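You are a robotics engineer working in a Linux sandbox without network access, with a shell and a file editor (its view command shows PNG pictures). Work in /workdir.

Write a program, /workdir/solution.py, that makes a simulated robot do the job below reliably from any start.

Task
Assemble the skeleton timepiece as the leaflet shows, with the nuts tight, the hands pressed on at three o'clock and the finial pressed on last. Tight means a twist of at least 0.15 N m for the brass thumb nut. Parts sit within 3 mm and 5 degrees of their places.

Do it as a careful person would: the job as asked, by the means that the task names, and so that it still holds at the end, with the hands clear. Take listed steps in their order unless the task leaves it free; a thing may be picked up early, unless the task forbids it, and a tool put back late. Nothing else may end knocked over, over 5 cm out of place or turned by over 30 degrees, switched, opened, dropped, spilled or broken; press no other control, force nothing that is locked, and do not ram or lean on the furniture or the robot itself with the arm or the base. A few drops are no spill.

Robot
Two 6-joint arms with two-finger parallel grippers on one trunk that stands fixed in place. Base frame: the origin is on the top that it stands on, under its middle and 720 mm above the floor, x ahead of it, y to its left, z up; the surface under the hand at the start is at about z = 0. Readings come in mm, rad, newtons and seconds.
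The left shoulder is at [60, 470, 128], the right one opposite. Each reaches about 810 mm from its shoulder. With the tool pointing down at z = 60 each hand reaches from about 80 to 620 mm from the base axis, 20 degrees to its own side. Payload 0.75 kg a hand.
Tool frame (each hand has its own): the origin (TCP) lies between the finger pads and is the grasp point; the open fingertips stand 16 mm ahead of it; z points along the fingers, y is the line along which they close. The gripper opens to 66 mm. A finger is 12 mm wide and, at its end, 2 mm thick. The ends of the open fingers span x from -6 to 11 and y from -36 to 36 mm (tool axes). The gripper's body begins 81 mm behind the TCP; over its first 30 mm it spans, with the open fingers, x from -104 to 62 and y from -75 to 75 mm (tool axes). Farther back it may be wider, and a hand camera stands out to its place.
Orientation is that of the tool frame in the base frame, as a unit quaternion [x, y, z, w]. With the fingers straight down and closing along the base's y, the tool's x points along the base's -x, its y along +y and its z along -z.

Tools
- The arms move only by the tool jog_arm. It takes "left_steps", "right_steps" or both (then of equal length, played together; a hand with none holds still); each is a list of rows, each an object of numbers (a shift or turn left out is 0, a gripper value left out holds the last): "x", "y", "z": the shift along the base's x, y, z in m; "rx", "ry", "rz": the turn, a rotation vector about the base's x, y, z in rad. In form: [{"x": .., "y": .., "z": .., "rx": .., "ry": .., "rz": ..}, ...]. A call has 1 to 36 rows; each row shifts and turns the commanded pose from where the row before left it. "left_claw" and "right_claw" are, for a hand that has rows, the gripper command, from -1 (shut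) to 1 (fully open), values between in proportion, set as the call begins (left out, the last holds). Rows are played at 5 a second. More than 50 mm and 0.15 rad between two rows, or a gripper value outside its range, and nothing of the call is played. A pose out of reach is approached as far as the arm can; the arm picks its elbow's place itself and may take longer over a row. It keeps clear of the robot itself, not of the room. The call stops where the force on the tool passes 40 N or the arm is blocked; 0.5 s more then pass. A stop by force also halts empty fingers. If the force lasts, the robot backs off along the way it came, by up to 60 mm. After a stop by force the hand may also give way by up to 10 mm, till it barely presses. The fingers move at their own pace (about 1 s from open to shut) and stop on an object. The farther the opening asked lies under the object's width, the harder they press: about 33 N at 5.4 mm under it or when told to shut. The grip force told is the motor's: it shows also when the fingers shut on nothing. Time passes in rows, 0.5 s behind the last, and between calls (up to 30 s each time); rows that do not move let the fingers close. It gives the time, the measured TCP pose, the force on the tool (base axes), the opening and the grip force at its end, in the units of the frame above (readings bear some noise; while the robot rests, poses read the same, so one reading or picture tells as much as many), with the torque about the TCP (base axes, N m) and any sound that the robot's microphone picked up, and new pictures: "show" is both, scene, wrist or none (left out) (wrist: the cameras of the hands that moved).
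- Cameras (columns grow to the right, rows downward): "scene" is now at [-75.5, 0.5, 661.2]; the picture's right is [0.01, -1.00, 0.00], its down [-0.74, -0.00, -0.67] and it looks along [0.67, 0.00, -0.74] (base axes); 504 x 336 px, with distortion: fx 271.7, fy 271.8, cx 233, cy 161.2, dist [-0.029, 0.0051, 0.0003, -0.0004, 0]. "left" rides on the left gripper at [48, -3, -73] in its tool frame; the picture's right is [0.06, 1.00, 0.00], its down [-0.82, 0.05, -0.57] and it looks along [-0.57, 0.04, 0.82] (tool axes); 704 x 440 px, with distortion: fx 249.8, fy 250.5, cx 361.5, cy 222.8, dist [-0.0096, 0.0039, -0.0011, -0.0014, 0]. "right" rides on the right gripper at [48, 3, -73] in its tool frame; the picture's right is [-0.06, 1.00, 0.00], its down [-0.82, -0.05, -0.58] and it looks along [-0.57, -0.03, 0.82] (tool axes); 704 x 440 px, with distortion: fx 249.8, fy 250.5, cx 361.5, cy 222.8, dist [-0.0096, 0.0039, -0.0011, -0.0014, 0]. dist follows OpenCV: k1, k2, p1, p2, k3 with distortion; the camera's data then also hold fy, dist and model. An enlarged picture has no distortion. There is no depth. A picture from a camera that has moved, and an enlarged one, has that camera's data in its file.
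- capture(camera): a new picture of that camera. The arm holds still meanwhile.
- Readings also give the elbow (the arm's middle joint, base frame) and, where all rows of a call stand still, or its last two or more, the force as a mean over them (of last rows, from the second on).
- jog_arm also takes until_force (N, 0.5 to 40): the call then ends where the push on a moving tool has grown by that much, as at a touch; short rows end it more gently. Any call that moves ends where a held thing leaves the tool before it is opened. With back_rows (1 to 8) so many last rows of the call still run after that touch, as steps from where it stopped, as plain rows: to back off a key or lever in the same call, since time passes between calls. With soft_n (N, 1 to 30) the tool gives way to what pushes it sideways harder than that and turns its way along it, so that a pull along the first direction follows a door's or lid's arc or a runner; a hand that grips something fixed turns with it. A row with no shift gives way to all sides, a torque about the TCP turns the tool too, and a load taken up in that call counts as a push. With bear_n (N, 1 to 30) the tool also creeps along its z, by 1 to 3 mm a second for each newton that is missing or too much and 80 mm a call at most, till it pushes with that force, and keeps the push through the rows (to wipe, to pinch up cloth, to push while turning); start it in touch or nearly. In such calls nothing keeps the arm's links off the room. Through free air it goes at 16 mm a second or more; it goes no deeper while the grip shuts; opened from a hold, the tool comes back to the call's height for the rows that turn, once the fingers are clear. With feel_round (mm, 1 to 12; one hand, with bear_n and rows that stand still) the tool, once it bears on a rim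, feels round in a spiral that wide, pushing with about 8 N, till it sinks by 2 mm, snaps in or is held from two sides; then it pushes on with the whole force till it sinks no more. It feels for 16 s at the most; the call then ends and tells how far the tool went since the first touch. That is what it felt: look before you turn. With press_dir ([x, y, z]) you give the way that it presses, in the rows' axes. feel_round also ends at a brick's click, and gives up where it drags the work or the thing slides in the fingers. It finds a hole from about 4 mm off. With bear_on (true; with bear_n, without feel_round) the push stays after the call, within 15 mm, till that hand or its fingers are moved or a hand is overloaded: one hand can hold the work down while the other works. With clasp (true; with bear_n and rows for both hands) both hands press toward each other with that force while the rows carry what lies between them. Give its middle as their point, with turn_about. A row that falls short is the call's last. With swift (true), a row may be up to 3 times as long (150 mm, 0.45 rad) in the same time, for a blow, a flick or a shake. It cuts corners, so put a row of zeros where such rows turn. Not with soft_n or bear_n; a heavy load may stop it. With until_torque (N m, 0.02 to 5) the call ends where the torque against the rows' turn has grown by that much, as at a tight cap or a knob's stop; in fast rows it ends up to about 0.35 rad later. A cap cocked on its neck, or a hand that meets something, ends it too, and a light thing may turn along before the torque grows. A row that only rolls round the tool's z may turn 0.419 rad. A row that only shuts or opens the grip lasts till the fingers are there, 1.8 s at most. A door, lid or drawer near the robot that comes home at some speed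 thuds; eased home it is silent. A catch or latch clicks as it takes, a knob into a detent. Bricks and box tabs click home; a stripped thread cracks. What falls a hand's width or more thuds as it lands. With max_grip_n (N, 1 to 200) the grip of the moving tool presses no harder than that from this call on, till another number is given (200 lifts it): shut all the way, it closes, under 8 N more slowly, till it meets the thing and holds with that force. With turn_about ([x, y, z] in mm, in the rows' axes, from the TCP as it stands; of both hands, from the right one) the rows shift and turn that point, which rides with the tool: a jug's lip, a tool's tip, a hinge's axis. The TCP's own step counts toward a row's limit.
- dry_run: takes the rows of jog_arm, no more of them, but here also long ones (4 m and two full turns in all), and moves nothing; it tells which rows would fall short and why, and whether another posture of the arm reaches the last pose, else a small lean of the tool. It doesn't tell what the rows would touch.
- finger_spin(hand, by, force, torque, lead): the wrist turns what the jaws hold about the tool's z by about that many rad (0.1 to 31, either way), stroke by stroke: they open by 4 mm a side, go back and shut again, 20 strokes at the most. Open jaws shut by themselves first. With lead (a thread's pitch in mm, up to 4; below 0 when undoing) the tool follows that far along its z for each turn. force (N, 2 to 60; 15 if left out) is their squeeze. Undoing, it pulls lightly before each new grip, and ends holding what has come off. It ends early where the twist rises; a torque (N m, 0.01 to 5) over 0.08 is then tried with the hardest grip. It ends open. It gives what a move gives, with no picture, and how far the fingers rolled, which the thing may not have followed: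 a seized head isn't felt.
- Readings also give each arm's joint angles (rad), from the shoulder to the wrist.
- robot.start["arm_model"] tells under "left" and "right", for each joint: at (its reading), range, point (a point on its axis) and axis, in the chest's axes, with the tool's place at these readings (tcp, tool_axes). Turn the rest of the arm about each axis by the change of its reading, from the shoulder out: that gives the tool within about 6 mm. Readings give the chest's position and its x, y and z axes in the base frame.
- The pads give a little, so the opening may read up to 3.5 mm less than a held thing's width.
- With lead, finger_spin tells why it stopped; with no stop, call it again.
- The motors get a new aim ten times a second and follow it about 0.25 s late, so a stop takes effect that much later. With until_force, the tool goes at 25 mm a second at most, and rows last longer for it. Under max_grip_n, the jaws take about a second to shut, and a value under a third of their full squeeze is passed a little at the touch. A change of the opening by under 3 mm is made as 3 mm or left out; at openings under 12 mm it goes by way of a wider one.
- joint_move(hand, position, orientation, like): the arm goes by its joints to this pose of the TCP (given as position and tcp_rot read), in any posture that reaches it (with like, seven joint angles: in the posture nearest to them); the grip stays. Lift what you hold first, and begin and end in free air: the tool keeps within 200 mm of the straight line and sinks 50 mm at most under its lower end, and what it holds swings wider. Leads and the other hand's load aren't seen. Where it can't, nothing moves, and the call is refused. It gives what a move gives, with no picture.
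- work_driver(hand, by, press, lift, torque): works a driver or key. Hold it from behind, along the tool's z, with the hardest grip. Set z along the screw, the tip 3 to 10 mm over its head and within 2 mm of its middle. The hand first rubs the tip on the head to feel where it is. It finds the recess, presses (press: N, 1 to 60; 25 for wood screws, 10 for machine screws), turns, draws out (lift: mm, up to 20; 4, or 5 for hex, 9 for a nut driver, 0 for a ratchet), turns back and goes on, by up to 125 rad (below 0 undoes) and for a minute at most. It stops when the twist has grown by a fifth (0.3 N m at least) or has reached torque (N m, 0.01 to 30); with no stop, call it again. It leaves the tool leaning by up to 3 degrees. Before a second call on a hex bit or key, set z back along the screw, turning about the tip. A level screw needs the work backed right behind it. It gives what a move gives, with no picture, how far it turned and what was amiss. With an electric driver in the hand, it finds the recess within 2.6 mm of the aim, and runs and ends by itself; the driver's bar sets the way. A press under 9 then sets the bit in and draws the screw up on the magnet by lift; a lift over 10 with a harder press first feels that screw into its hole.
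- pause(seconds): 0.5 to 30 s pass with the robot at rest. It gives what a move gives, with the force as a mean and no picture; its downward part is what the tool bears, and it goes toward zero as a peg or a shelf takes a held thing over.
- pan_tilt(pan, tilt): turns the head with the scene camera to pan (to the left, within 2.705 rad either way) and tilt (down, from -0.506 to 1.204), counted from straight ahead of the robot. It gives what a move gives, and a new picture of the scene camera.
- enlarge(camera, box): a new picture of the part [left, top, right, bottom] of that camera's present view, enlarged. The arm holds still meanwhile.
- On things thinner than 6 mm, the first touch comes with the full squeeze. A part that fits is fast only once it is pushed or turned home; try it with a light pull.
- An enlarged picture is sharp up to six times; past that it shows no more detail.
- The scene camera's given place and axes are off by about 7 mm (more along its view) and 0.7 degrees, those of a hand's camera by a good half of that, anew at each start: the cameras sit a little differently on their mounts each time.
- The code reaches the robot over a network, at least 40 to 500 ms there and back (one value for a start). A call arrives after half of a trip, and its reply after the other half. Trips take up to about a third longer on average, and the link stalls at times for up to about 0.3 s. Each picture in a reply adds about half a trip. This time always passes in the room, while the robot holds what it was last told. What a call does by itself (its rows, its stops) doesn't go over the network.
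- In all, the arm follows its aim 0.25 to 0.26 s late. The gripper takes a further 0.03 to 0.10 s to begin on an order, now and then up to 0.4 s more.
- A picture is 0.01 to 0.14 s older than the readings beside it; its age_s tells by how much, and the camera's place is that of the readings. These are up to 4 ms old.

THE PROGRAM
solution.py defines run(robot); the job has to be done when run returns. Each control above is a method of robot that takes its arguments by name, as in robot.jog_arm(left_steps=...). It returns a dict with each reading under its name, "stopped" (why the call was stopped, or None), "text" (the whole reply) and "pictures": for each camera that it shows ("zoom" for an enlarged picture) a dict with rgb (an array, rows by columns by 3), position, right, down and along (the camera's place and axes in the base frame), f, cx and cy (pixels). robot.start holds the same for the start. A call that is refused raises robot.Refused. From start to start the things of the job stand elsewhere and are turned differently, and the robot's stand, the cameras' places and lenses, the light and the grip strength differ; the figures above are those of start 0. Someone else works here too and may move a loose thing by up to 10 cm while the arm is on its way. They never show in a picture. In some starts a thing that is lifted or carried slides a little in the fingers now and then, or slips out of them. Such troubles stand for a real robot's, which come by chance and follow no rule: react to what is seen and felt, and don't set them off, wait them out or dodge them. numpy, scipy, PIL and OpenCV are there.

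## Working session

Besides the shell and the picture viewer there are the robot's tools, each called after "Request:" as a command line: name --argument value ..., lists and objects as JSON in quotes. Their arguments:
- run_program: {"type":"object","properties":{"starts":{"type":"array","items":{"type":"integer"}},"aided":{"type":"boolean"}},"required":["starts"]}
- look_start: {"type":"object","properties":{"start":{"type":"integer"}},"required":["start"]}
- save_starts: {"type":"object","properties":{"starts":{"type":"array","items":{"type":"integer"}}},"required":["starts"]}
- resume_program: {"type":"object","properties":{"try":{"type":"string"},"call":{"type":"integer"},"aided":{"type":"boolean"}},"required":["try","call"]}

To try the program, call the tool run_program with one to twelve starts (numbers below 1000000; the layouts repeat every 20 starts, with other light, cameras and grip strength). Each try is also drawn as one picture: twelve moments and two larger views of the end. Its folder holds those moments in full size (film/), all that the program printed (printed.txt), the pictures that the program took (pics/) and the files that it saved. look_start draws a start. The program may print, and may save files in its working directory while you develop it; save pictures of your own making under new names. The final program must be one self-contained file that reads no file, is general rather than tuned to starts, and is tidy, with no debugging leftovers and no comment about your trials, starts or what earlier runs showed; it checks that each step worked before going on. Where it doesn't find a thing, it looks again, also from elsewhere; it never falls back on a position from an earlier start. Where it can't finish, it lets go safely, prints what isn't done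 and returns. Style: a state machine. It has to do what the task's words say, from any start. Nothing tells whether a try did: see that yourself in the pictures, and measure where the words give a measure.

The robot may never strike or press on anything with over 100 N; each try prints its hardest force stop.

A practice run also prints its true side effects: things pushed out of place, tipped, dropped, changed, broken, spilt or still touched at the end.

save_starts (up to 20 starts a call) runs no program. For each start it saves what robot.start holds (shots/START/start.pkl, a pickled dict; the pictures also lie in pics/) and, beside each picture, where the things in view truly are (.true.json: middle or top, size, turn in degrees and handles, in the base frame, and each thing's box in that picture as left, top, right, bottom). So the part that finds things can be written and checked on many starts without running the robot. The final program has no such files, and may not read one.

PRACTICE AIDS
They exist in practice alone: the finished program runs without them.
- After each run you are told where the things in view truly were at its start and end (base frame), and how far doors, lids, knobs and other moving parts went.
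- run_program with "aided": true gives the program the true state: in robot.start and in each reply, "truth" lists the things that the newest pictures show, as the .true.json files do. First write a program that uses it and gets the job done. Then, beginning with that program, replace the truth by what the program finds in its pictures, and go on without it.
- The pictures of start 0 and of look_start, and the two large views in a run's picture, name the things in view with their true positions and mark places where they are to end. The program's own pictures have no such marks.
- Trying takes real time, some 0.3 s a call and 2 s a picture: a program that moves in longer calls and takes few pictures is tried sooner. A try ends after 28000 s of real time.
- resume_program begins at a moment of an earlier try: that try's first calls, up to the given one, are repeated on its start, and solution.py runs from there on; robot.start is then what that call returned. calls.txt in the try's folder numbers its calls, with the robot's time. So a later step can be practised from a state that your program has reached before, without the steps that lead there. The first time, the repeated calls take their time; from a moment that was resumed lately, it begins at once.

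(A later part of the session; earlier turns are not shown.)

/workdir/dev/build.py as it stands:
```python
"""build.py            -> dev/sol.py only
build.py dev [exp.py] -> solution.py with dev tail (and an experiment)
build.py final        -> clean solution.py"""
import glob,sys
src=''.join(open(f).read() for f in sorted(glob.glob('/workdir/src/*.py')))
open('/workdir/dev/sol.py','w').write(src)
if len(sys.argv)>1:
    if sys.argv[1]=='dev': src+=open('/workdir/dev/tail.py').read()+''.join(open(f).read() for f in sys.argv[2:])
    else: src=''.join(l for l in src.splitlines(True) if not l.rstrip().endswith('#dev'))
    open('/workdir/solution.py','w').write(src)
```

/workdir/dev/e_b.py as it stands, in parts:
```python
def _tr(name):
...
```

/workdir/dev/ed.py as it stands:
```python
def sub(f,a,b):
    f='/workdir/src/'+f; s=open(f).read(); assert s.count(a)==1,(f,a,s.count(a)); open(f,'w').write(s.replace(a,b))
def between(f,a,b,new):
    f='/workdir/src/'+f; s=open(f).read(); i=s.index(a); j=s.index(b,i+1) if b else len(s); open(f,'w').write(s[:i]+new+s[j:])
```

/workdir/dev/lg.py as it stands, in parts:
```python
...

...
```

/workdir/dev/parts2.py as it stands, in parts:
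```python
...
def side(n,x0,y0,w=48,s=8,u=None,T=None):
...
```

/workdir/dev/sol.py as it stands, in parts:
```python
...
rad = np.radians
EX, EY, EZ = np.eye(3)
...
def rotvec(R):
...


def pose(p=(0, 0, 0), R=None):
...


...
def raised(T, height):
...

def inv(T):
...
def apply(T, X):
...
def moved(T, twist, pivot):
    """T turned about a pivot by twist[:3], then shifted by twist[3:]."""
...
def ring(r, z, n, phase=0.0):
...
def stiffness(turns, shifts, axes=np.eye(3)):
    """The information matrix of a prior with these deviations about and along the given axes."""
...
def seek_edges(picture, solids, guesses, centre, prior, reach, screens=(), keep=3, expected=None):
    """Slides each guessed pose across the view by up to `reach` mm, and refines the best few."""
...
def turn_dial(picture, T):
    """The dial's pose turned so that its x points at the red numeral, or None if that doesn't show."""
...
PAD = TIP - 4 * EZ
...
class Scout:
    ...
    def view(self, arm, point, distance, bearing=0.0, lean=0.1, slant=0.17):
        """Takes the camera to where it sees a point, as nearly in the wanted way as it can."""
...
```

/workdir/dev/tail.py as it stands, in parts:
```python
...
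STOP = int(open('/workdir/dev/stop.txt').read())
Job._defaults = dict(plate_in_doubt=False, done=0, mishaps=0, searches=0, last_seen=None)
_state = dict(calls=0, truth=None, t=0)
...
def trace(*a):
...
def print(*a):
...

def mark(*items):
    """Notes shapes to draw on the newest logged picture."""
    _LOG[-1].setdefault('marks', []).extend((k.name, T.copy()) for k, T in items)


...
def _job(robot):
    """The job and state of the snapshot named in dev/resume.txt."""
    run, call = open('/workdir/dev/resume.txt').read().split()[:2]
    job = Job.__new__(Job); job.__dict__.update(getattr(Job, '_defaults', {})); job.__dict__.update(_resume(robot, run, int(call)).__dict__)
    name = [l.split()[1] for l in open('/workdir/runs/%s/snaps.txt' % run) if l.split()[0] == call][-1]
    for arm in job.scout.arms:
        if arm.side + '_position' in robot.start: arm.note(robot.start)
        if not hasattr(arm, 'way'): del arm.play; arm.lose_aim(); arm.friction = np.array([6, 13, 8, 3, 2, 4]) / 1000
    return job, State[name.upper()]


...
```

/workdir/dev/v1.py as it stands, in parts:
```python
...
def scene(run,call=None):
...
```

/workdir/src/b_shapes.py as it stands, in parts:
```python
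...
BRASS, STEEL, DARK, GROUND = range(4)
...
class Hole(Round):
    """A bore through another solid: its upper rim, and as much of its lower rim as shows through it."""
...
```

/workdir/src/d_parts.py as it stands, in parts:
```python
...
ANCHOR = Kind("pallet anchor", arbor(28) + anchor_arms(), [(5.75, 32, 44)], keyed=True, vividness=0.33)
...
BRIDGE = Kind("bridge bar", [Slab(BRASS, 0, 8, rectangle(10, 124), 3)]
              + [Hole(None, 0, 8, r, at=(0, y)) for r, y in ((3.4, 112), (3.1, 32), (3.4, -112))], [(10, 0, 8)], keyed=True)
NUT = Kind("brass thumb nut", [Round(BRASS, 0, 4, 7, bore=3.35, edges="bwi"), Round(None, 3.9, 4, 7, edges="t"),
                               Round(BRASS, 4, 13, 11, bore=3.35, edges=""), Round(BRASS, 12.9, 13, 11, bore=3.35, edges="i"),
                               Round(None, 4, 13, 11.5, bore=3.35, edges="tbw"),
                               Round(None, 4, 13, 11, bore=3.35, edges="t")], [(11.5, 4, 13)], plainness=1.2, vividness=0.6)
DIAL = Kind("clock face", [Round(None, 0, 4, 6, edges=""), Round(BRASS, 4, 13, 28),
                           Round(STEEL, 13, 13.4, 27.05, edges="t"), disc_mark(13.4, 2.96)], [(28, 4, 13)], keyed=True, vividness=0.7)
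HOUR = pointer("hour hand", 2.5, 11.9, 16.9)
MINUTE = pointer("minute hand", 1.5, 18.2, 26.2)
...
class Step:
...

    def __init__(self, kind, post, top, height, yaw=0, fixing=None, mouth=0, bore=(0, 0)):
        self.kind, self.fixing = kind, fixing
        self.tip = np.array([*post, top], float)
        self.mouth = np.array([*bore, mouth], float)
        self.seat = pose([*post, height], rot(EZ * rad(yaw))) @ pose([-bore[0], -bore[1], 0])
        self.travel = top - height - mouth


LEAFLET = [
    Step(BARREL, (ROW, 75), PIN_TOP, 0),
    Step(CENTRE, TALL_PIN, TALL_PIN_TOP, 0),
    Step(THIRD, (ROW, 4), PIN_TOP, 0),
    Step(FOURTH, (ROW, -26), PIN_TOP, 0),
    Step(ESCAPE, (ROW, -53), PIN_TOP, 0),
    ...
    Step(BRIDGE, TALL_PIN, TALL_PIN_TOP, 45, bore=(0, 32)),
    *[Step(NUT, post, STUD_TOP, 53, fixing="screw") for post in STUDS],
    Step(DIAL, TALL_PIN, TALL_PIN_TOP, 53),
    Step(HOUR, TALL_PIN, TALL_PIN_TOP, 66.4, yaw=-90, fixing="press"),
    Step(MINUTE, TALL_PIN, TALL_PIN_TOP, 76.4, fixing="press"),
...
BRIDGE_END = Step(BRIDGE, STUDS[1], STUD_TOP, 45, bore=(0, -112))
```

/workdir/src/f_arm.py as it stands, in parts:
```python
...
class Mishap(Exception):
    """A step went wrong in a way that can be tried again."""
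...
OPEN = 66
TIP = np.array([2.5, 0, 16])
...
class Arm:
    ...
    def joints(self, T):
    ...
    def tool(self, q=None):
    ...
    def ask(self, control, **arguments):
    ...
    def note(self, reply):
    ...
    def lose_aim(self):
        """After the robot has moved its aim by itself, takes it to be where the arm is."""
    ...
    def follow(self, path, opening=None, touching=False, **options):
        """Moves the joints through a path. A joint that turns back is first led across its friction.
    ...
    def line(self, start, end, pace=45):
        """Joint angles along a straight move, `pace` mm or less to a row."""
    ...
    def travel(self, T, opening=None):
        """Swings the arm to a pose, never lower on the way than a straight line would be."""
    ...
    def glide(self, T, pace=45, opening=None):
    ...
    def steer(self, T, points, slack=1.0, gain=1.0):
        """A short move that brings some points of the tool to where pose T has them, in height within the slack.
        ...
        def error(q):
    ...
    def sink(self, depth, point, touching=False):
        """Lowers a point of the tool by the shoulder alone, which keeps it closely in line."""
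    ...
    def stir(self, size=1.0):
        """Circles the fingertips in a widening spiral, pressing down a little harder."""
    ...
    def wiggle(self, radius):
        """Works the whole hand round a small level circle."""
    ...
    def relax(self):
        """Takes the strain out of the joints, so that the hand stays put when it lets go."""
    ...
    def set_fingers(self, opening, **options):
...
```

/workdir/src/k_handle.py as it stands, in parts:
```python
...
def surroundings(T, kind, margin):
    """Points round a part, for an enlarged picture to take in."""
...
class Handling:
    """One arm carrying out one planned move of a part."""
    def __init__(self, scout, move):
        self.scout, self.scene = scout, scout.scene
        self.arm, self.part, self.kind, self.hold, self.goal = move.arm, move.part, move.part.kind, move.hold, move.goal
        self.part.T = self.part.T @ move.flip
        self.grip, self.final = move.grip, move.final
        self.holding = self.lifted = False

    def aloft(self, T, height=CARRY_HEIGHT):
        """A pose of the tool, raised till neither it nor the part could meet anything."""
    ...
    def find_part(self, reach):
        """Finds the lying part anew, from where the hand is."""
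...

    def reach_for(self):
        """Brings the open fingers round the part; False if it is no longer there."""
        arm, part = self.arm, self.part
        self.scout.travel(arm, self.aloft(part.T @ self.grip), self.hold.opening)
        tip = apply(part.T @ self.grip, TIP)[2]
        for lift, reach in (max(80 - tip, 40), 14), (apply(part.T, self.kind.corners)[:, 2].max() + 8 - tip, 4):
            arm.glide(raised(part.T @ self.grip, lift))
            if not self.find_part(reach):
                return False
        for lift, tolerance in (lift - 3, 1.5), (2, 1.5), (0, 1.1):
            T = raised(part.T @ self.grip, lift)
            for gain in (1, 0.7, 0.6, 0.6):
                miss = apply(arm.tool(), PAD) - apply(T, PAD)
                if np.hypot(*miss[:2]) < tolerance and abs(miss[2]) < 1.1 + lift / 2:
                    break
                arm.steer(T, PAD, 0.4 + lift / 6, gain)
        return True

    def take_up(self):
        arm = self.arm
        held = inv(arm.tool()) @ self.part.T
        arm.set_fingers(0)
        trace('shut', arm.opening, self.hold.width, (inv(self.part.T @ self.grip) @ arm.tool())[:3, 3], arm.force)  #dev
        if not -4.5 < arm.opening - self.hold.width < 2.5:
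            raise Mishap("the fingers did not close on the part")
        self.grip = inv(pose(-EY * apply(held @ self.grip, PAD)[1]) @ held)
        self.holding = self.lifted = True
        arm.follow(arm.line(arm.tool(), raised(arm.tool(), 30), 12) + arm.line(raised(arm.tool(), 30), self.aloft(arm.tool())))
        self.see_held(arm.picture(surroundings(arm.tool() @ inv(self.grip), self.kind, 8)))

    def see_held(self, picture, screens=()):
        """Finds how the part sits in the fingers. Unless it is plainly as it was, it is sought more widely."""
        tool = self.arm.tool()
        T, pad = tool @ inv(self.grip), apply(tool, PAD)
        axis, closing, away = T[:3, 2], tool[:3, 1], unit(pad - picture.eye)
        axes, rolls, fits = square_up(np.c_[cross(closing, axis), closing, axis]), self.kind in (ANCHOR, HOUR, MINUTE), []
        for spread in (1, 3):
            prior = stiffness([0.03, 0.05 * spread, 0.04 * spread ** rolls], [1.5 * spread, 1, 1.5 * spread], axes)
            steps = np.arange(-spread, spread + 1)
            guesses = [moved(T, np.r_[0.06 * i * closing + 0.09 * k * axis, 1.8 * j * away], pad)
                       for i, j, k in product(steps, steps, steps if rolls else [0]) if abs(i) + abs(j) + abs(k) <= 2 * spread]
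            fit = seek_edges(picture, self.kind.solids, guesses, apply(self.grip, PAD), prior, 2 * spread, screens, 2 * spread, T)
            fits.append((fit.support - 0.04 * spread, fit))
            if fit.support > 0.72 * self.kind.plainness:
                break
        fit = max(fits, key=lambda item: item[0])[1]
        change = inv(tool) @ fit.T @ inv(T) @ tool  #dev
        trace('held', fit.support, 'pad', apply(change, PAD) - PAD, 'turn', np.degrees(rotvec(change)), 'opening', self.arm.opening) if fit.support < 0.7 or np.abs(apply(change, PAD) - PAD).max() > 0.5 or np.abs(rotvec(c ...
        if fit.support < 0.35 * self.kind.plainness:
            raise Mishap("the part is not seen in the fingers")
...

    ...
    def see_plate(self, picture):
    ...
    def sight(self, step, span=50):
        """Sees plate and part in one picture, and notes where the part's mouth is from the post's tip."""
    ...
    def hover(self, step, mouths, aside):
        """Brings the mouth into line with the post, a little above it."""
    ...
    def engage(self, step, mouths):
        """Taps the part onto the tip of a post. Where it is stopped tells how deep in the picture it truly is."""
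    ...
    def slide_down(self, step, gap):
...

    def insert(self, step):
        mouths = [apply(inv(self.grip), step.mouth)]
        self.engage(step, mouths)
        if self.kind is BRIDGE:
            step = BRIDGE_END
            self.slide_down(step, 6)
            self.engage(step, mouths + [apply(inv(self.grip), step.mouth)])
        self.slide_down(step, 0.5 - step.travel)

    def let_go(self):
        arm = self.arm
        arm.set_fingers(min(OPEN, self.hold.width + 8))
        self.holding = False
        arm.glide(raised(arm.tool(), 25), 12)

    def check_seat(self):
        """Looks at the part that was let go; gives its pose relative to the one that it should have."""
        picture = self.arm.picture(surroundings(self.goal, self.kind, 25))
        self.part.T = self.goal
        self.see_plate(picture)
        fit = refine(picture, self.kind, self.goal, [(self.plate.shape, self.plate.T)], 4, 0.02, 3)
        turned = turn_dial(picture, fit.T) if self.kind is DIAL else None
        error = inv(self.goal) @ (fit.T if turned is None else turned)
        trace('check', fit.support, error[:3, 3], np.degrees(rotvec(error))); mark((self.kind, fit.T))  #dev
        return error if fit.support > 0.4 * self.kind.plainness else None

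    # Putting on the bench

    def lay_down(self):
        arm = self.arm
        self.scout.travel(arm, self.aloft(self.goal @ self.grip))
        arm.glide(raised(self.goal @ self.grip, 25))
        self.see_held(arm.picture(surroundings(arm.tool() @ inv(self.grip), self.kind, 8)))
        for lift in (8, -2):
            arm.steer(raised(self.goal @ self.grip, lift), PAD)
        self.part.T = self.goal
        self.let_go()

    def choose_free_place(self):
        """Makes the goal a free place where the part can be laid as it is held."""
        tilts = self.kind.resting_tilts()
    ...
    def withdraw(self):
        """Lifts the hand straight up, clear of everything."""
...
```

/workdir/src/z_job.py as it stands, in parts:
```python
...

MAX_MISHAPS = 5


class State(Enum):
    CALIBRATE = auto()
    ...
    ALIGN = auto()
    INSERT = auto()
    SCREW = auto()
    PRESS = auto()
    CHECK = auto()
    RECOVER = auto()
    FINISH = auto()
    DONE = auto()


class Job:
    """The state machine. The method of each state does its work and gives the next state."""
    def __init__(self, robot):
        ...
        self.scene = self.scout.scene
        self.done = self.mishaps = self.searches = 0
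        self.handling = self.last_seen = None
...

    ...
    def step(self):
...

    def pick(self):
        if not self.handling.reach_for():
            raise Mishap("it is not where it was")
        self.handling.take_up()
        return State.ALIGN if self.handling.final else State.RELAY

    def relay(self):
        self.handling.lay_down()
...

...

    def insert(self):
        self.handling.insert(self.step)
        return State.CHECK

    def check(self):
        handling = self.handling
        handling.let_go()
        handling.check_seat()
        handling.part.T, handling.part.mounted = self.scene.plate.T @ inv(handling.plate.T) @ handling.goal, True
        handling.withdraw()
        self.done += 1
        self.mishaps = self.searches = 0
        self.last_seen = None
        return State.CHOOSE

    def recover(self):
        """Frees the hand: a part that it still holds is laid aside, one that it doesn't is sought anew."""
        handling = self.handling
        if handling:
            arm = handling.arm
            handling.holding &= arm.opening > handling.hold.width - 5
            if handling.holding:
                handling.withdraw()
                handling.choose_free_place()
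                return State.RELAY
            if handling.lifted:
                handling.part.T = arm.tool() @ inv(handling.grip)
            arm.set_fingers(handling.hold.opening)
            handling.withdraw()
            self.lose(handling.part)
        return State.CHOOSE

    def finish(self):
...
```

```bash
cd /workdir/dev && python - <<'E'
from ed import *
sub('d_parts.py','Hole(None, 0, 8','Hole(DARK, 0, 8')
sub('d_parts.py','fixing=None, mouth','fixing="SEAT", mouth')
s=open('/workdir/src/d_parts.py').read().replace('fixing="screw"','fixing="SCREW"').replace('fixing="press"','fixing="PRESS"'); open('/workdir/src/d_parts.py','w').write(s)
sub('k_handle.py','''        self.grip, self.final = move.grip, move.final
''','''        self.grip = self.planned_grip = move.grip
        self.final = move.final
''')
between('k_handle.py','    def reach_for(','    def see_held(','''    def reach_for(self):
        """Brings the open fingers round the part."""
        arm, part = self.arm, self.part
        self.grip = self.planned_grip
        self.scout.travel(arm, self.aloft(part.T @ self.grip), self.hold.opening)
        tip = apply(part.T @ self.grip, TIP)[2]
        for lift, reach in (max(80 - tip, 40), 14), (apply(part.T, self.kind.corners)[:, 2].max() + 8 - tip, 4):
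            arm.glide(raised(part.T @ self.grip, lift))
            if not self.find_part(reach):
                raise Mishap("it is not where it was")
        for lift, tolerance in (lift - 3, 1.5), (2, 1.5), (0, 1.1):
            T = raised(part.T @ self.grip, lift)
            for gain in (1, 0.7, 0.6, 0.6):
                miss = apply(arm.tool(), PAD) - apply(T, PAD)
                if np.hypot(*miss[:2]) < tolerance and abs(miss[2]) < 1.1 + lift / 2:
                    break
                arm.steer(T, PAD, 0.4 + lift / 6, gain)

    def shut(self):
        arm = self.arm
        held = inv(arm.tool()) @ self.part.T
        arm.set_fingers(0)
        trace('shut', arm.opening, self.hold.width, (inv(self.part.T @ self.grip) @ arm.tool())[:3, 3], arm.force)  #dev
        if not -4.5 < arm.opening - self.hold.width < 2.5:
            raise Mishap("the fingers did not close on the part")
        self.grip = inv(pose(-EY * apply(held @ self.grip, PAD)[1]) @ held)
        self.holding = self.lifted = True

    def lift(self):
        arm = self.arm
        arm.follow(arm.line(arm.tool(), raised(arm.tool(), 30), 12) + arm.line(raised(arm.tool(), 30), self.aloft(arm.tool())))
        self.see_held(arm.picture(surroundings(arm.tool() @ inv(self.grip), self.kind, 8)))

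''')
between('k_handle.py','    def insert(','    # Putting on the bench','''    def insert(self, step):
        mouths = [apply(inv(self.grip), step.mouth)]
        self.engage(step, mouths)
        if self.kind is BRIDGE:
            self.slide_down(BRIDGE_END, 6)
            self.engage(BRIDGE_END, mouths + [apply(inv(self.grip), BRIDGE_END.mouth)])
        if self.kind is ANCHOR:
            self.slide_down(step, 9 - step.travel)

    def seat(self, step):
        """Slides the part down to its seat. Where it hangs on the way, it is worked round till it drops."""
        self.slide_down(step, 0.5 - step.travel)
        for radius in (0, 1.5, 2.5, 3.5):
            gap = self.offset[2] + step.travel
            if gap < 3:
                break
            self.arm.sink(min(gap, 3), PAD, True)
            if radius:
                self.arm.wiggle(radius)
            self.sight(step)

    def let_go(self):
        arm = self.arm
        arm.relax()
        arm.set_fingers(min(OPEN, self.hold.width + 8))
        self.holding = False
        arm.glide(raised(arm.tool(), 25), 12)

    def see_seated(self, step):
        """Finds how high the free part sits on its post and which way it points; gives its fit."""
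        picture = self.arm.picture(surroundings(self.goal, self.kind, 25))
        self.part.T = self.goal
        self.see_plate(picture)
        post, keyed = apply(self.plate.T, step.tip), self.kind in (ANCHOR, HOUR, MINUTE)
        guesses = [moved(self.goal, np.r_[EZ * yaw, EZ * height], post)
                   for height in np.arange(0, 13, 2) for yaw in np.arange(-3 * keyed, 3 * keyed + 1) * 0.09]
        fit = seek_edges(picture, self.kind.solids, guesses, self.kind.centre, stiffness([0.02, 0.02, 0.1], [1, 1, 3]), 1.5,
                         [(self.plate.shape, self.plate.T)], 4)
        turned = turn_dial(picture, fit.T) if self.kind is DIAL else None
        fit.T = fit.T if turned is None else turned
        trace('check', fit.support, (inv(self.goal) @ fit.T)[:3, 3], np.degrees(rotvec(inv(self.goal) @ fit.T))); mark((self.kind, fit.T))  #dev
        return fit

    def is_seated(self, step):
        """Looks whether the part that was let go sits as it should; in doubt, also from the side."""
        for side_view in (self.kind is BRIDGE, True):
            if side_view:
                self.withdraw()
                self.scout.view(self.arm, apply(self.goal, self.kind.centre), 215, 0, rad(30), rad(20))
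            fit = self.see_seated(step)
            if fit.support > 0.5 * self.kind.plainness or side_view:
                break
        if fit.support < 0.4 * self.kind.plainness:
            raise Mishap("the part is not seen on its post")
        self.part.T, error = fit.T, inv(self.goal) @ fit.T
        return error[2, 3] < 2.2 and not (self.kind.keyed and abs(rotvec(error)[2]) > rad(3))

''')
sub('z_job.py','''    INSERT = auto()
''','''    INSERT = auto()
    SEAT = auto()
''')
sub('z_job.py','''    CHECK = auto()
''','''    CHECK = auto()
    REGRIP = auto()
''')
between('z_job.py','    def pick(','    def relay(','''    def pick(self):
        self.handling.reach_for()
        self.handling.shut()
        self.handling.lift()
        return State.ALIGN if self.handling.final else State.RELAY

''')
between('z_job.py','    def insert(','    def recover(','''    def insert(self):
        self.handling.insert(self.step)
        return State[self.step.fixing]

    def seat(self):
        self.handling.seat(self.step)
        return State.CHECK

    def check(self):
        handling = self.handling
        handling.let_go()
        if not handling.is_seated(self.step):
            return State.REGRIP
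        handling.part.T, handling.part.mounted = self.scene.plate.T @ inv(handling.plate.T) @ handling.goal, True
        handling.withdraw()
        self.done += 1
        self.mishaps = self.searches = self.regrips = 0
        self.last_seen = None
        return State.CHOOSE

    def regrip(self):
        """Takes hold again of a part that sits badly on its post."""
        self.regrips += 1
        if self.regrips > MAX_REGRIPS:
            return State.FINISH
        self.handling.withdraw()
        self.handling.reach_for()
        self.handling.shut()
        self.handling.sight(self.step)
        return State[self.step.fixing]

''')
sub('z_job.py','MAX_MISHAPS = 5\n','MAX_MISHAPS, MAX_REGRIPS = 5, 5\n')
sub('z_job.py','self.done = self.mishaps = self.searches = 0','self.done = self.mishaps = self.searches = self.regrips = 0')
s=open('tail.py').read().replace("searches=0,","searches=0, regrips=0,"); s=s.replace("    for arm in job.scout.arms:\n        if arm.side","    if job.handling and not hasattr(job.handling, 'planned_grip'): job.handling.planned_grip = job.handling.grip\n    for arm in job.scout.arms:\n        if arm.side")
s=s.replace("def mark(","def _tr(name, near=None):\n    T = [t for t in _state['truth'] or [] if t['name'] == name and (near is None or np.hypot(*(np.array(t['centre']) - near)[:2]) < 25)]\n    return [(t['centre'], t['yaw'], t['tilt']) for t in T]\n\n\ndef mark(")
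open('tail.py','w').write(s)
E
cat > e_n.py <<'E'
def _screw(self):
    h = self.handling; arm = h.arm; step = self.step; near = apply(h.plate.T, step.tip)
    def show(tag):
        h.sight(step) if h.holding else arm.picture(near + ring(30, 0, 8))
        print(tag, _tr('brass thumb nut', near), 'z', round(arm.tool()[2, 3], 1), 'F', arm.force, 'T', arm.torque, 'open', arm.opening)
    show('engaged')
    arm.sink(4, PAD, True); show('pressed')
    h.holding = False
    for k in range(5):
        r = arm.ask('finger_spin', hand=arm.side, by=12.5, force=15, torque=0.25, lead=1.0); arm.note(r); arm.lose_aim()
        print(r['text'][:330] if k else r['text'][:330]); show('spun')
    return State.DONE
Job.screw = _screw
def _engage_nut(self, step, mouths, old=Handling.engage):
    if self.kind is not NUT: return old(self, step, mouths)
    self.hover(step, mouths, np.zeros(3))
    self.arm.sink(self.offset[2] + 8, PAD); self.sight(step)
    print('tap', self.offset, _tr('brass thumb nut', apply(self.plate.T, step.tip)))
    self.arm.stir(); self.sight(step)
    print('stir', self.offset, _tr('brass thumb nut', apply(self.plate.T, step.tip)))
Handling.engage = _engage_nut
LEAFLET[11], LEAFLET[12] = LEAFLET[12], LEAFLET[11]
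E
echo "024_start3 489" > resume.txt; cd ..; python dev/build.py dev dev/e_n.py
```

```text
(no output)
```

Request:
resume_program --try "024_start3" --call 489 --aided true

```text
start 3: the program ran to its end; ended at 915 s after 66 calls; force stops 0; side effects: none; picture: runs/027_start3/film.png
truly, at the start (base frame, mm): mainspring barrel middle [521.0, 343.0, 32.0], turned 81.0 degrees; center wheel middle [361.0, 331.0, 32.0], turned -102.0 degrees; third wheel middle [440.0, 265.0, 32.0], turned -180.0 degrees; fourth wheel middle [468.0, 183.0, 32.0], turned 139.0 degrees; escape wheel middle [234.0, 163.0, 32.0], turned -163.0 degrees; pallet anchor middle [346.0, 191.0, 32.0], turned 37.0 degrees; brass pillar middle [306.0, 335.0, 33.0], turned -90.0 degrees; brass pillar middle [211.0, 112.0, 33.0], turned 12.0 degrees; bridge bar middle [281.0, 0.0, 24.0], turned -90.0 degrees; clock face middle [412.0, -378.0, 18.0], turned 155.0 degrees; bell stem middle [448.0, -209.0, 35.0], turned 77.0 degrees; steel bell middle [481.0, -270.0, 20.0], turned -90.0 degrees; brass thumb nut middle [326.0, -190.0, 17.0], turned -90.0 degrees; brass thumb nut middle [326.0, -260.0, 17.0], turned -90.0 degrees; brass thumb nut middle [316.0, -330.0, 17.0], turned -90.0 degrees; short hour pointer middle [366.0, -209.0, 15.0], turned 63.0 degrees
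truly, at the end (base frame, mm): mainspring barrel middle [396.0, 74.0, 58.0], turned 11.0 degrees; center wheel middle [396.0, 37.0, 58.0], turned -118.0 degrees; fourth wheel middle [396.0, -27.0, 58.0], turned 100.0 degrees; escape wheel middle [396.0, -53.0, 58.0], turned 0.0 degrees; pallet anchor middle [396.0, -72.0, 58.0], turned -90.0 degrees; brass pillar middle [396.0, -106.0, 59.0], turned -76.0 degrees; bridge bar middle [397.0, 7.0, 85.0], turned -90.0 degrees; bell stem middle [456.0, -50.0, 61.0], turned 71.0 degrees; steel bell middle [456.0, -51.0, 78.0], turned -52.0 degrees; brass thumb nut middle [326.0, -190.0, 17.0], turned -90.0 degrees; brass thumb nut middle [396.0, -106.0, 101.0], turned 100.0 degrees; brass thumb nut middle [316.0, -330.0, 17.0], turned -90.0 degrees; short hour pointer middle [367.0, -209.0, 15.0], turned 63.0 degrees; long minute pointer middle [501.0, -404.0, 5.0], turned 143.0 degrees; brass finial middle [486.0, -321.0, 17.0], turned 110.0 degrees; timepiece back plate middle [418.0, 0.0, 68.0], turned -90.0 degrees
101.0], -52.0, 0)]
#543 engaged [([396.0, -106.0, 101.0], -52.0, 0)] z 113.0 F [-1.7 -1.1  9.2] T [-0.11 -0.16 -0.08] open 21.7
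#545 pressed [([396.0, -106.0, 101.0], -53.0, 0)] z 113.0 F [-0.2  1.1 13.6] T [-0.17  0.1  -0.01] open 21.7
#546 t: 737.9
left_position: [278.9, 404.8, 267.2]
left_tcp_rot: [0.185, 0.982, 0.025, 0.007]
left_wrist_force: [-0.5, -0.2, 0.9]
left_torque: [0.02, 0.0, 0.04]
left_grip_width: 65.5
left_gripper_force: 0.1
left_joint angles: [0.335, -0.426, 0.0, 1.861, -0.052, 1.703, -0.045]
left_elbow: [-6.2, 492.9, 425.8]
right_position: [398.0, -
#547 spun [([396.0, -106.0, 101.0], 102.0, 0)] z 106.8 F [1.  2.4 2.1] T [-0.22 -0.01  0.  ] open 22.0
#548 t: 763.0
left_position: [278.9, 404.8, 267.2]
left_tcp_rot: [0.185, 0.982, 0.025, 0.007]
left_wrist_force: [0.1, -0.9, 0.8]
left_torque: [-0.02, 0.03, 0.03]
left_grip_width: 65.5
left_gripper_force: 0.2
left_joint angles: [0.335, -0.428, 0.0, 1.861, -0.052, 1.703, -0.047]
left_elbow: [-6.2, 492.9, 425.8]
right_position: [398.1, 
#549 spun [([396.0, -106.0, 101.0], 102.0, 0)] z 106.4 F [-2.9 -2.1  1. ] T [ 0.06 -0.06  0.07] open 22.0
#550 t: 788.1
left_position: [278.9, 404.8, 267.3]
left_tcp_rot: [0.186, 0.982, 0.026, 0.007]
left_wrist_force: [0.3, -0.6, -0.6]
left_torque: [0.0, -0.02, 0.0]
left_grip_width: 65.5
left_gripper_force: 0.0
left_joint angles: [0.335, -0.428, 0.0, 1.861, -0.052, 1.703, -0.047]
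left_elbow: [-6.2, 492.9, 425.8]
right_position: [397.9, -
#551 spun [([396.0, -106.0, 101.0], 101.0, 0)] z 106.3 F [1.  2.2 1. ] T [-0.2  -0.05  0.02] open 22.0
#552 t: 847.8
left_position: [278.8, 404.9, 267.3]
left_tcp_rot: [0.186, 0.982, 0.026, 0.007]
left_wrist_force: [-0.2, 0.2, 0.0]
left_mean force: [0.08, 0.17, -0.13]
left_torque: [0.0, 0.0, 0.01]
left_grip_width: 65.5
left_gripper_force: 0.0
left_joint angles: [0.335, -0.428, 0.0, 1.861, -0.052, 1.703, -0.047]
left_elbow: [-6.2, 492.
#553 spun [([396.0, -106.0, 101.0], 101.0, 0)] z 103.3 F [-3.7 -3.2 -0.2] T [ 0.08 -0.12  0.03] open 66.1
#554 t: 914.3
left_position: [278.8, 404.9, 267.4]
left_tcp_rot: [0.186, 0.982, 0.026, 0.007]
left_wrist_force: [-0.6, -0.3, -0.5]
left_mean force: [0.03, 0.19, -0.1]
left_torque: [0.02, 0.02, -0.01]
left_grip_width: 65.5
left_gripper_force: 0.1
left_joint angles: [0.335, -0.428, 0.0, 1.861, -0.052, 1.703, -0.047]
left_elbow: [-6.2, 
#555 spun [([396.0, -106.0, 101.0], 100.0, 0)] z 84.5 F [-1.7 -1.   1.9] T [-0.07  0.03  0.04] open 66.1
#555 calls 555 pictures 27 robot time 914.3 wall 519 cpu 18
```

```bash
cd /workdir; cut -c1-140 runs/027_start3/trace.txt | grep -v '!!' | head -70
```

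```text
#492 held 0.90 pad [1.4 -0.1 -0.4] turn [0.1 -0.3 -0. ] opening 19.60
#492 plate 0.82 91 [0.2 -1.3 -0.9] [-0.2 -0.1 -0.3]
#492 offset [-4.2 -3.4 23.2] tilt [-0.2 0.1 -0.6] [-1.5 1.7 -1. ]
#494 offset [0.5 -0.7 7.9] tilt [0.1 0. 0.2] [8.5 -10.9 -0.9]
#496 offset [0.5 -0.5 8.1] tilt [0.3 0.1 -0. ] [6.9 -8. 0. ]
#498 offset [-0.7 0.5 7.9] tilt [0.6 0.4 -0.2] [0. 1.4 -7. ]
#500 offset [-0.5 -1.5 8.6] tilt [0.1 0.4 -0.4] [4.6 -6.7 -3.8]
#502 offset [-0.3 1.1 8.9] tilt [0.9 0.5 -0.3] [0.6 -0.7 -8.2]
#504 offset [-0.2 -0.1 10.6] tilt [0.7 0.3 -0.3] [-1.3 1. -6.6]
#506 offset [0.1 -0.7 -3.8] tilt [1.5 1.1 -0.2] [-3.6 4.6 -1.7]
#508 offset [0.9 -2.1 6.2] tilt [0.2 0.4 -0. ] [11.7 -14. -2.5]
#510 offset [0.2 -0.3 6.5] tilt [0.6 0.4 0.1] [6.5 -8.5 -6.6]
#512 offset [-0. 0. -4.9] tilt [1.2 0.8 0.1] [-4.2 3.2 -2. ]
#514 offset [-0.3 -0.3 -43.1] tilt [-0.3 -0.1 -0.1] [9.2 -13.2 -3.2]
#520 plate 0.89 482 [0.9 0.3 -0.3] [-0.3 -0. -0.6]
#520 check 0.88 [-1.5 0.9 1.2] [0.3 1.6 0.2]
#521 == brass thumb nut right final cost 1.54 pitch 0 h 7.33
#525 find 0.94 [330.2 -258.9 10.5] [0.5 -0.4 0.7] 0.29
#527 find 0.97 [330.8 -258.9 10.5] [0.6 -0. -0.1] 0.30
#531 shut 21.70 23.00 [-0.3 -0.5 1.3] [2. 0.8 2.8]
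#533 held 0.85 pad [0.9 -0.1 0.1] turn [-0.2 0.2 0. ] opening 21.70
#536 held 1.03 pad [-0.5 -0.2 0.9] turn [0.1 -0.2 -0. ] opening 21.70
#536 plate 0.83 344 [-0.4 -0.1 -1.6] [0.2 -0.2 -0.4]
#536 offset [2.2 2.3 23.9] tilt [-0.1 -0.3 0.4] [9.3 10.8 2. ]
#538 held 0.92 pad [0.4 0.1 -0.8] turn [-0.1 0.1 -0. ] opening 21.70
#538 offset [-0.5 -0.1 6.8] tilt [0.3 0.5 0.1] [8.3 10.6 1.6]
#540 offset [0.9 0.4 -2.6] tilt [0.5 0.4 -0.3] [-1.1 -4. 6.5]
#542 offset [0.8 0.4 -2.7] tilt [0.7 0.3 -0.1] [-1.7 -1.1 9.2]
#543 offset [0.9 0.3 -2.7] tilt [0.7 0.4 -0.1] [-1.7 -1.1 9.2]
#545 offset [0.9 0.3 -2.7] tilt [0.9 0.3 -0.1] [-0.2 1.1 13.6]
```

```bash
cd /workdir; tail -12 runs/027_start3/calls.txt | cut -c1-400; cd dev; python v2.py 027_start3 540 555 3 600
```

```text
544 696.7 s jog_arm
545 696.8 s enlarge
546 737.9 s finger_spin
547 738.0 s enlarge
548 763.0 s finger_spin
549 763.1 s enlarge
550 788.1 s finger_spin
551 788.2 s enlarge
552 847.8 s finger_spin
553 847.9 s enlarge
554 914.3 s finger_spin
555 914.5 s enlarge
```

View /workdir/view/m.png

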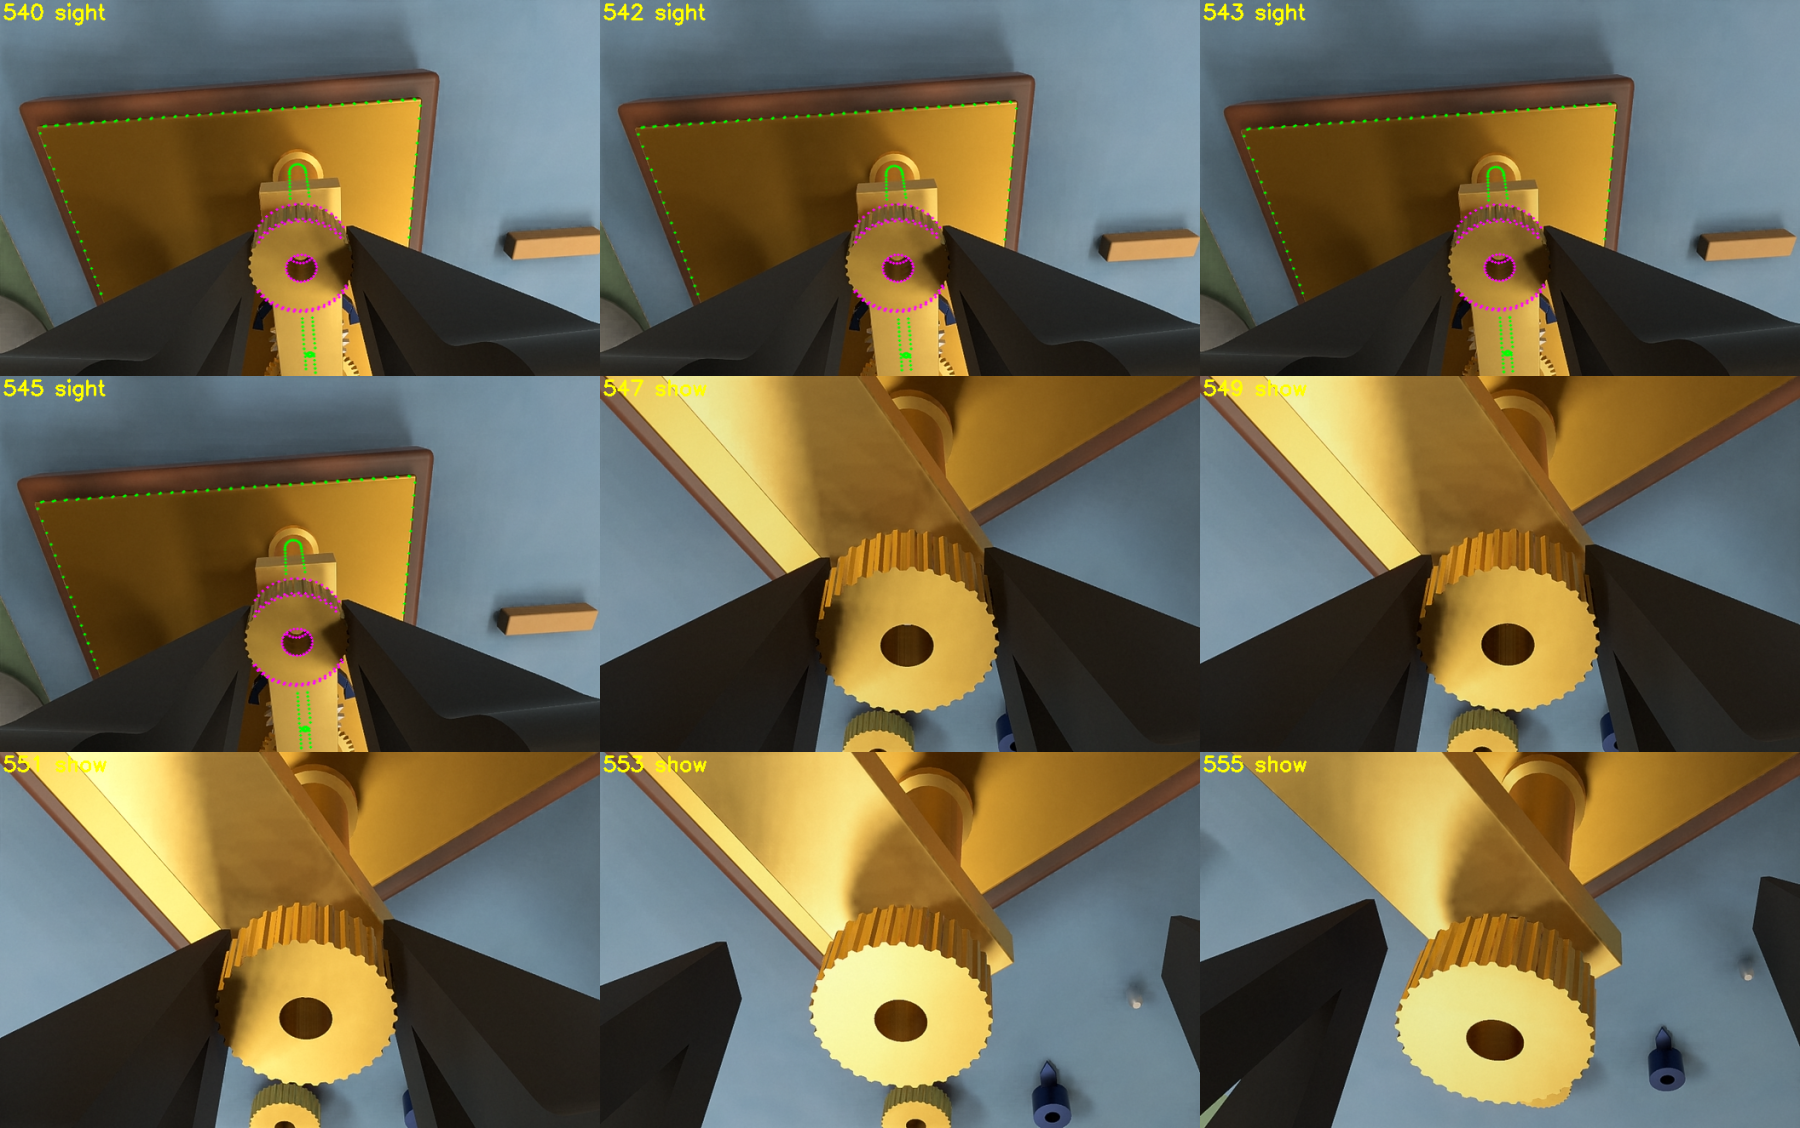

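```bash
cd /workdir; cat runs/027_start3/snaps.txt; cat > dev/e_n2.py <<'E'
def _screw(self):
    h = self.handling; arm = h.arm; step = self.step; near = apply(h.plate.T, step.tip)
    def show(tag):
        arm.picture(near + ring(30, 0, 8))
        trace(tag, _tr('brass thumb nut', near), 'tool', arm.tool()[:3, 3], 'roll', round(np.degrees(arm.q[5])), 'F', arm.force, 'Tz %.2f' % arm.torque[2], 'open', arm.opening, [l for l in _state['text'].splitlines() if 'sound' in l or 'heard' in l])
    def spin(a, dz=0, touching=True):
        T = arm.tool(arm.due if touching else arm.q); c = apply(T, PAD); n = int(abs(a) / 0.14) + 1
        arm.follow([arm.joints(moved(T, np.r_[0, 0, -a * s, 0, 0, dz * s], c)) for s in np.arange(1, n + 1) / n], touching=touching)
        _state['text'] = arm.text
    _state['text'] = ''
    show('engaged')
    for stroke in range(4):
        for k in range(4):
            spin(rad(45) if stroke else rad(25)); show('turn')
        arm.relax(); arm.set_fingers(34); spin(-rad(180), 0, False); arm.set_fingers(0, max_grip_n=12); arm.sink(4, PAD); show('regrip')
    return State.DONE
Job.screw = _screw
LEAFLET[11], LEAFLET[12] = LEAFLET[12], LEAFLET[11]
E
echo "027_start3 542" > dev/resume.txt; python dev/build.py dev dev/e_n2.py
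```

```text
489 align 10
521 choose 11
533 align 11
```

Request:
resume_program --try "027_start3" --call 542 --aided true

```text
start 3: the program ran to its end; ended at 693 s after 0 calls; force stops 0; side effects: ck base is still touched; picture: runs/028_start3/film.png
truly, at the start (base frame, mm): mainspring barrel middle [521.0, 343.0, 32.0], turned 81.0 degrees; center wheel middle [361.0, 331.0, 32.0], turned -102.0 degrees; third wheel middle [440.0, 265.0, 32.0], turned -180.0 degrees; fourth wheel middle [468.0, 183.0, 32.0], turned 139.0 degrees; escape wheel middle [234.0, 163.0, 32.0], turned -163.0 degrees; pallet anchor middle [346.0, 191.0, 32.0], turned 37.0 degrees; brass pillar middle [306.0, 335.0, 33.0], turned -90.0 degrees; brass pillar middle [211.0, 112.0, 33.0], turned 12.0 degrees; bridge bar middle [281.0, 0.0, 24.0], turned -90.0 degrees; clock face middle [412.0, -378.0, 18.0], turned 155.0 degrees; bell stem middle [448.0, -209.0, 35.0], turned 77.0 degrees; steel bell middle [481.0, -270.0, 20.0], turned -90.0 degrees; brass thumb nut middle [326.0, -190.0, 17.0], turned -90.0 degrees; brass thumb nut middle [326.0, -260.0, 17.0], turned -90.0 degrees; brass thumb nut middle [316.0, -330.0, 17.0], turned -90.0 degrees; short hour pointer middle [366.0, -209.0, 15.0], turned 63.0 degrees
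truly, at the end (base frame, mm): mainspring barrel middle [396.0, 75.0, 58.0], turned 11.0 degrees; center wheel middle [396.0, 38.0, 58.0], turned -118.0 degrees; third wheel middle [396.0, 4.0, 58.0], turned -24.0 degrees; fourth wheel middle [396.0, -26.0, 58.0], turned 100.0 degrees; escape wheel middle [396.0, -52.0, 58.0], turned 0.0 degrees; pallet anchor middle [396.0, -72.0, 58.0], turned -90.0 degrees; brass pillar middle [396.0, -105.0, 59.0], turned -76.0 degrees; bridge bar middle [395.0, 7.0, 85.0], turned -90.0 degrees; bell stem middle [456.0, -50.0, 61.0], turned 71.0 degrees; steel bell middle [456.0, -50.0, 78.0], turned -52.0 degrees; brass thumb nut middle [325.0, -262.0, 17.0], turned -107.0 degrees; brass thumb nut middle [316.0, -330.0, 17.0], turned -90.0 degrees; timepiece back plate middle [418.0, 0.0, 68.0], turned -90.0 degrees; clock job board middle [366.0, 0.0, 12.0], turned -90.0 degrees; timepiece leaflet middle [640.0, -285.0, 133.0], turned -90.0 degrees; small wash tub middle [644.0, 100.0, 45.0], turned -90.0 degrees
#542                             ~~~~~~~~~^^^^^^^^^^^^^^^^^^^^^^^^^^^^^^^^^^^^^^^^^^^^^^
#542     binary_file = GzipFile(filename, gz_mode, compresslevel)
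#542     fileobj = self.myfileobj = builtins.open(filename, mode or 'rb')
#542                                ~~~~~~~~~~~~~^^^^^^^^^^^^^^^^^^^^^^^^
#542 FileNotFoundError: [Errno 2] No such file or directory: '/workdir/runs/027_start3/snap_542.pkl'
#542 calls 542 pictures 0 robot time 0 wall 0 cpu 1
```

```bash
cd /workdir; cut -c1-170 runs/028_start3/trace.txt | head -70
```

```text
#542 !! ~~~~~~~~~^^^^^^^^^^^^^^^^^^^^^^^^^^^^^^^^^^^^^^^^^^^^^^
#542 !! binary_file = GzipFile(filename, gz_mode, compresslevel)
#542 !! fileobj = self.myfileobj = builtins.open(filename, mode or 'rb')
#542 !! ~~~~~~~~~~~~~^^^^^^^^^^^^^^^^^^^^^^^^
#542 !! FileNotFoundError: [Errno 2] No such file or directory: '/workdir/runs/027_start3/snap_542.pkl'
#542 !! calls 542 pictures 0 robot time 0 wall 0 cpu 1
```

```bash
cd /workdir; cat >> dev/e_n2.py <<'E'
def _engage_nut(self, step, mouths, old=Handling.engage):
    if self.kind is not NUT: return old(self, step, mouths)
    self.hover(step, mouths, np.zeros(3))
    self.arm.sink(self.offset[2] + 8, PAD); self.sight(step)
    trace('tap', self.offset, _tr('brass thumb nut', apply(self.plate.T, step.tip)))
Handling.engage = _engage_nut
E
echo "024_start3 489" > dev/resume.txt; python dev/build.py dev dev/e_n2.py
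```

```text
(no output)
```

Request:
resume_program --try "024_start3" --call 489 --aided true

```text
start 3: the program ran to its end; ended at 780 s after 119 calls; force stops 0; side effects: ck nut1 is still touched; picture: runs/029_start3/film.png
truly, at the start (base frame, mm): mainspring barrel middle [521.0, 343.0, 32.0], turned 81.0 degrees; center wheel middle [361.0, 331.0, 32.0], turned -102.0 degrees; third wheel middle [440.0, 265.0, 32.0], turned -180.0 degrees; fourth wheel middle [468.0, 183.0, 32.0], turned 139.0 degrees; escape wheel middle [234.0, 163.0, 32.0], turned -163.0 degrees; pallet anchor middle [346.0, 191.0, 32.0], turned 37.0 degrees; brass pillar middle [306.0, 335.0, 33.0], turned -90.0 degrees; brass pillar middle [211.0, 112.0, 33.0], turned 12.0 degrees; bridge bar middle [281.0, 0.0, 24.0], turned -90.0 degrees; clock face middle [412.0, -378.0, 18.0], turned 155.0 degrees; bell stem middle [448.0, -209.0, 35.0], turned 77.0 degrees; steel bell middle [481.0, -270.0, 20.0], turned -90.0 degrees; brass thumb nut middle [326.0, -190.0, 17.0], turned -90.0 degrees; brass thumb nut middle [326.0, -260.0, 17.0], turned -90.0 degrees; brass thumb nut middle [316.0, -330.0, 17.0], turned -90.0 degrees; short hour pointer middle [366.0, -209.0, 15.0], turned 63.0 degrees
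truly, at the end (base frame, mm): mainspring barrel middle [396.0, 74.0, 58.0], turned 11.0 degrees; center wheel middle [396.0, 37.0, 58.0], turned -118.0 degrees; third wheel middle [396.0, 3.0, 58.0], turned -24.0 degrees; fourth wheel middle [396.0, -27.0, 58.0], turned 100.0 degrees; escape wheel middle [395.0, -53.0, 58.0], turned 0.0 degrees; pallet anchor middle [396.0, -73.0, 58.0], turned -90.0 degrees; brass pillar middle [396.0, -106.0, 59.0], turned -76.0 degrees; brass pillar middle [396.0, 118.0, 59.0], turned 148.0 degrees; bridge bar middle [396.0, 5.0, 85.0], turned -90.0 degrees; bell stem middle [456.0, -50.0, 61.0], turned 71.0 degrees; steel bell middle [456.0, -51.0, 78.0], turned -52.0 degrees; brass thumb nut middle [326.0, -190.0, 17.0], turned -90.0 degrees; brass thumb nut middle [396.0, -106.0, 100.0], turned 13.0 degrees; brass thumb nut middle [316.0, -330.0, 17.0], turned -90.0 degrees; short hour pointer middle [366.0, -209.0, 15.0], turned 63.0 degrees; timepiece back plate middle [418.0, 0.0, 68.0], turned -90.0 degrees
#608 calls 608 pictures 45 robot time 779.6 wall 435 cpu 18
```

```bash
cd /workdir; cut -c1-170 runs/029_start3/trace.txt | awk '/tap/{p=1} p' | head -70
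```

```text
#551 tap [-0.2 0.5 -3.1] [([396.0, -106.0, 101.0], -53.0, 0)]
#552 engaged [([396.0, -106.0, 101.0], -53.0, 0)] tool [402.4 -103.3 113.7] roll -35 F [-3.4 -3.8 7. ] Tz -0.02 open 21.70 []
#554 turn [([396.0, -106.0, 101.0], -77.0, 0)] tool [403. -103.7 113.6] roll -11 F [0.8 0.6 10.1] Tz 0.09 open 21.70 []
#556 turn [([396.0, -106.0, 101.0], -103.0, 0)] tool [403.5 -104.6 113.7] roll 13 F [7.4 8.7 6.8] Tz 0.09 open 21.70 []
#558 turn [([396.0, -106.0, 101.0], -127.0, 0)] tool [403.6 -106. 113.4] roll 37 F [7.2 9.1 7.3] Tz 0.10 open 21.70 []
#560 turn [([396.0, -106.0, 101.0], -153.0, 0)] tool [403.2 -106.7 113.3] roll 62 F [7. 9.4 5.3] Tz 0.12 open 21.70 []
#566 regrip [([396.0, -106.0, 101.0], -153.0, 0)] tool [396.2 -103.4 111. ] roll -114 F [-4.1 -3.1 3.1] Tz 0.14 open 22.00 []
#568 turn [([396.0, -106.0, 101.0], 162.0, 0)] tool [398.9 -100.4 110.5] roll -69 F [-5.2 -5.3 -0.5] Tz 0.16 open 22.00 []
#570 turn [([396.0, -106.0, 101.0], 104.0, 0)] tool [402.7 -102.4 110.5] roll -26 F [-2. -2.8 1.4] Tz 0.11 open 21.00 []
#572 turn [([396.0, -106.0, 101.0], 59.0, 0)] tool [404. -104.5 110.3] roll 17 F [9.2 11.4 2.5] Tz 0.13 open 21.00 []
#574 turn [([396.0, -106.0, 101.0], 14.0, 0)] tool [403.9 -106.7 110. ] roll 62 F [8.8 11.3 2.5] Tz 0.11 open 21.00 []
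#580 regrip [([396.0, -106.0, 101.0], 13.0, 0)] tool [396.5 -103.6 110.9] roll -114 F [-7.1 -7.5 0.9] Tz -0.06 open 20.60 []
#582 turn [([396.0, -106.0, 101.0], -32.0, 0)] tool [399.1 -100.7 110.7] roll -70 F [-4.9 -5.9 0.2] Tz 0.14 open 20.60 []
#584 turn [([396.0, -106.0, 100.0], -76.0, 0)] tool [403. -100.8 110.4] roll -26 F [0.2 1.2 3.7] Tz 0.09 open 20.60 []
#586 turn [([396.0, -106.0, 100.0], -122.0, 0)] tool [405.5 -103.3 110.6] roll 18 F [7.7 8.4 -0.6] Tz 0.10 open 20.60 []
#588 turn [([396.0, -106.0, 100.0], -167.0, 0)] tool [405.4 -107. 110. ] roll 63 F [10.7 11.7 3.2] Tz 0.10 open 20.60 []
#594 regrip [([396.0, -106.0, 100.0], -168.0, 0)] tool [400.1 -104.5 109.1] roll -114 F [-3.9 -3.2 3.2] Tz 0.04 open 20.60 []
#596 turn [([396.0, -106.0, 100.0], 147.0, 0)] tool [401.2 -104.1 108.9] roll -70 F [-9.2 -7.6 0.5] Tz 0.15 open 21.00 []
#598 turn [([396.0, -106.0, 100.0], 103.0, 0)] tool [402.2 -104.2 108.8] roll -25 F [-10.3 -8.6 1.1] Tz 0.13 open 20.60 []
#600 turn [([396.0, -106.0, 100.0], 58.0, 0)] tool [402.4 -105.5 108.4] roll 19 F [5.9 8.2 2.7] Tz 0.11 open 20.60 []
#602 turn [([396.0, -106.0, 100.0], 13.0, 0)] tool [401.9 -106. 108.4] roll 64 F [1.4 5.2 -0.2] Tz 0.10 open 20.60 []
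#608 regrip [([396.0, -106.0, 100.0], 13.0, 0)] tool [396.7 -104.3 109.7] roll -115 F [-1.7 -0.9 0.6] Tz 0.10 open 21.00 []
#608 !! calls 608 pictures 45 robot time 779.60 wall 435 cpu 18
```

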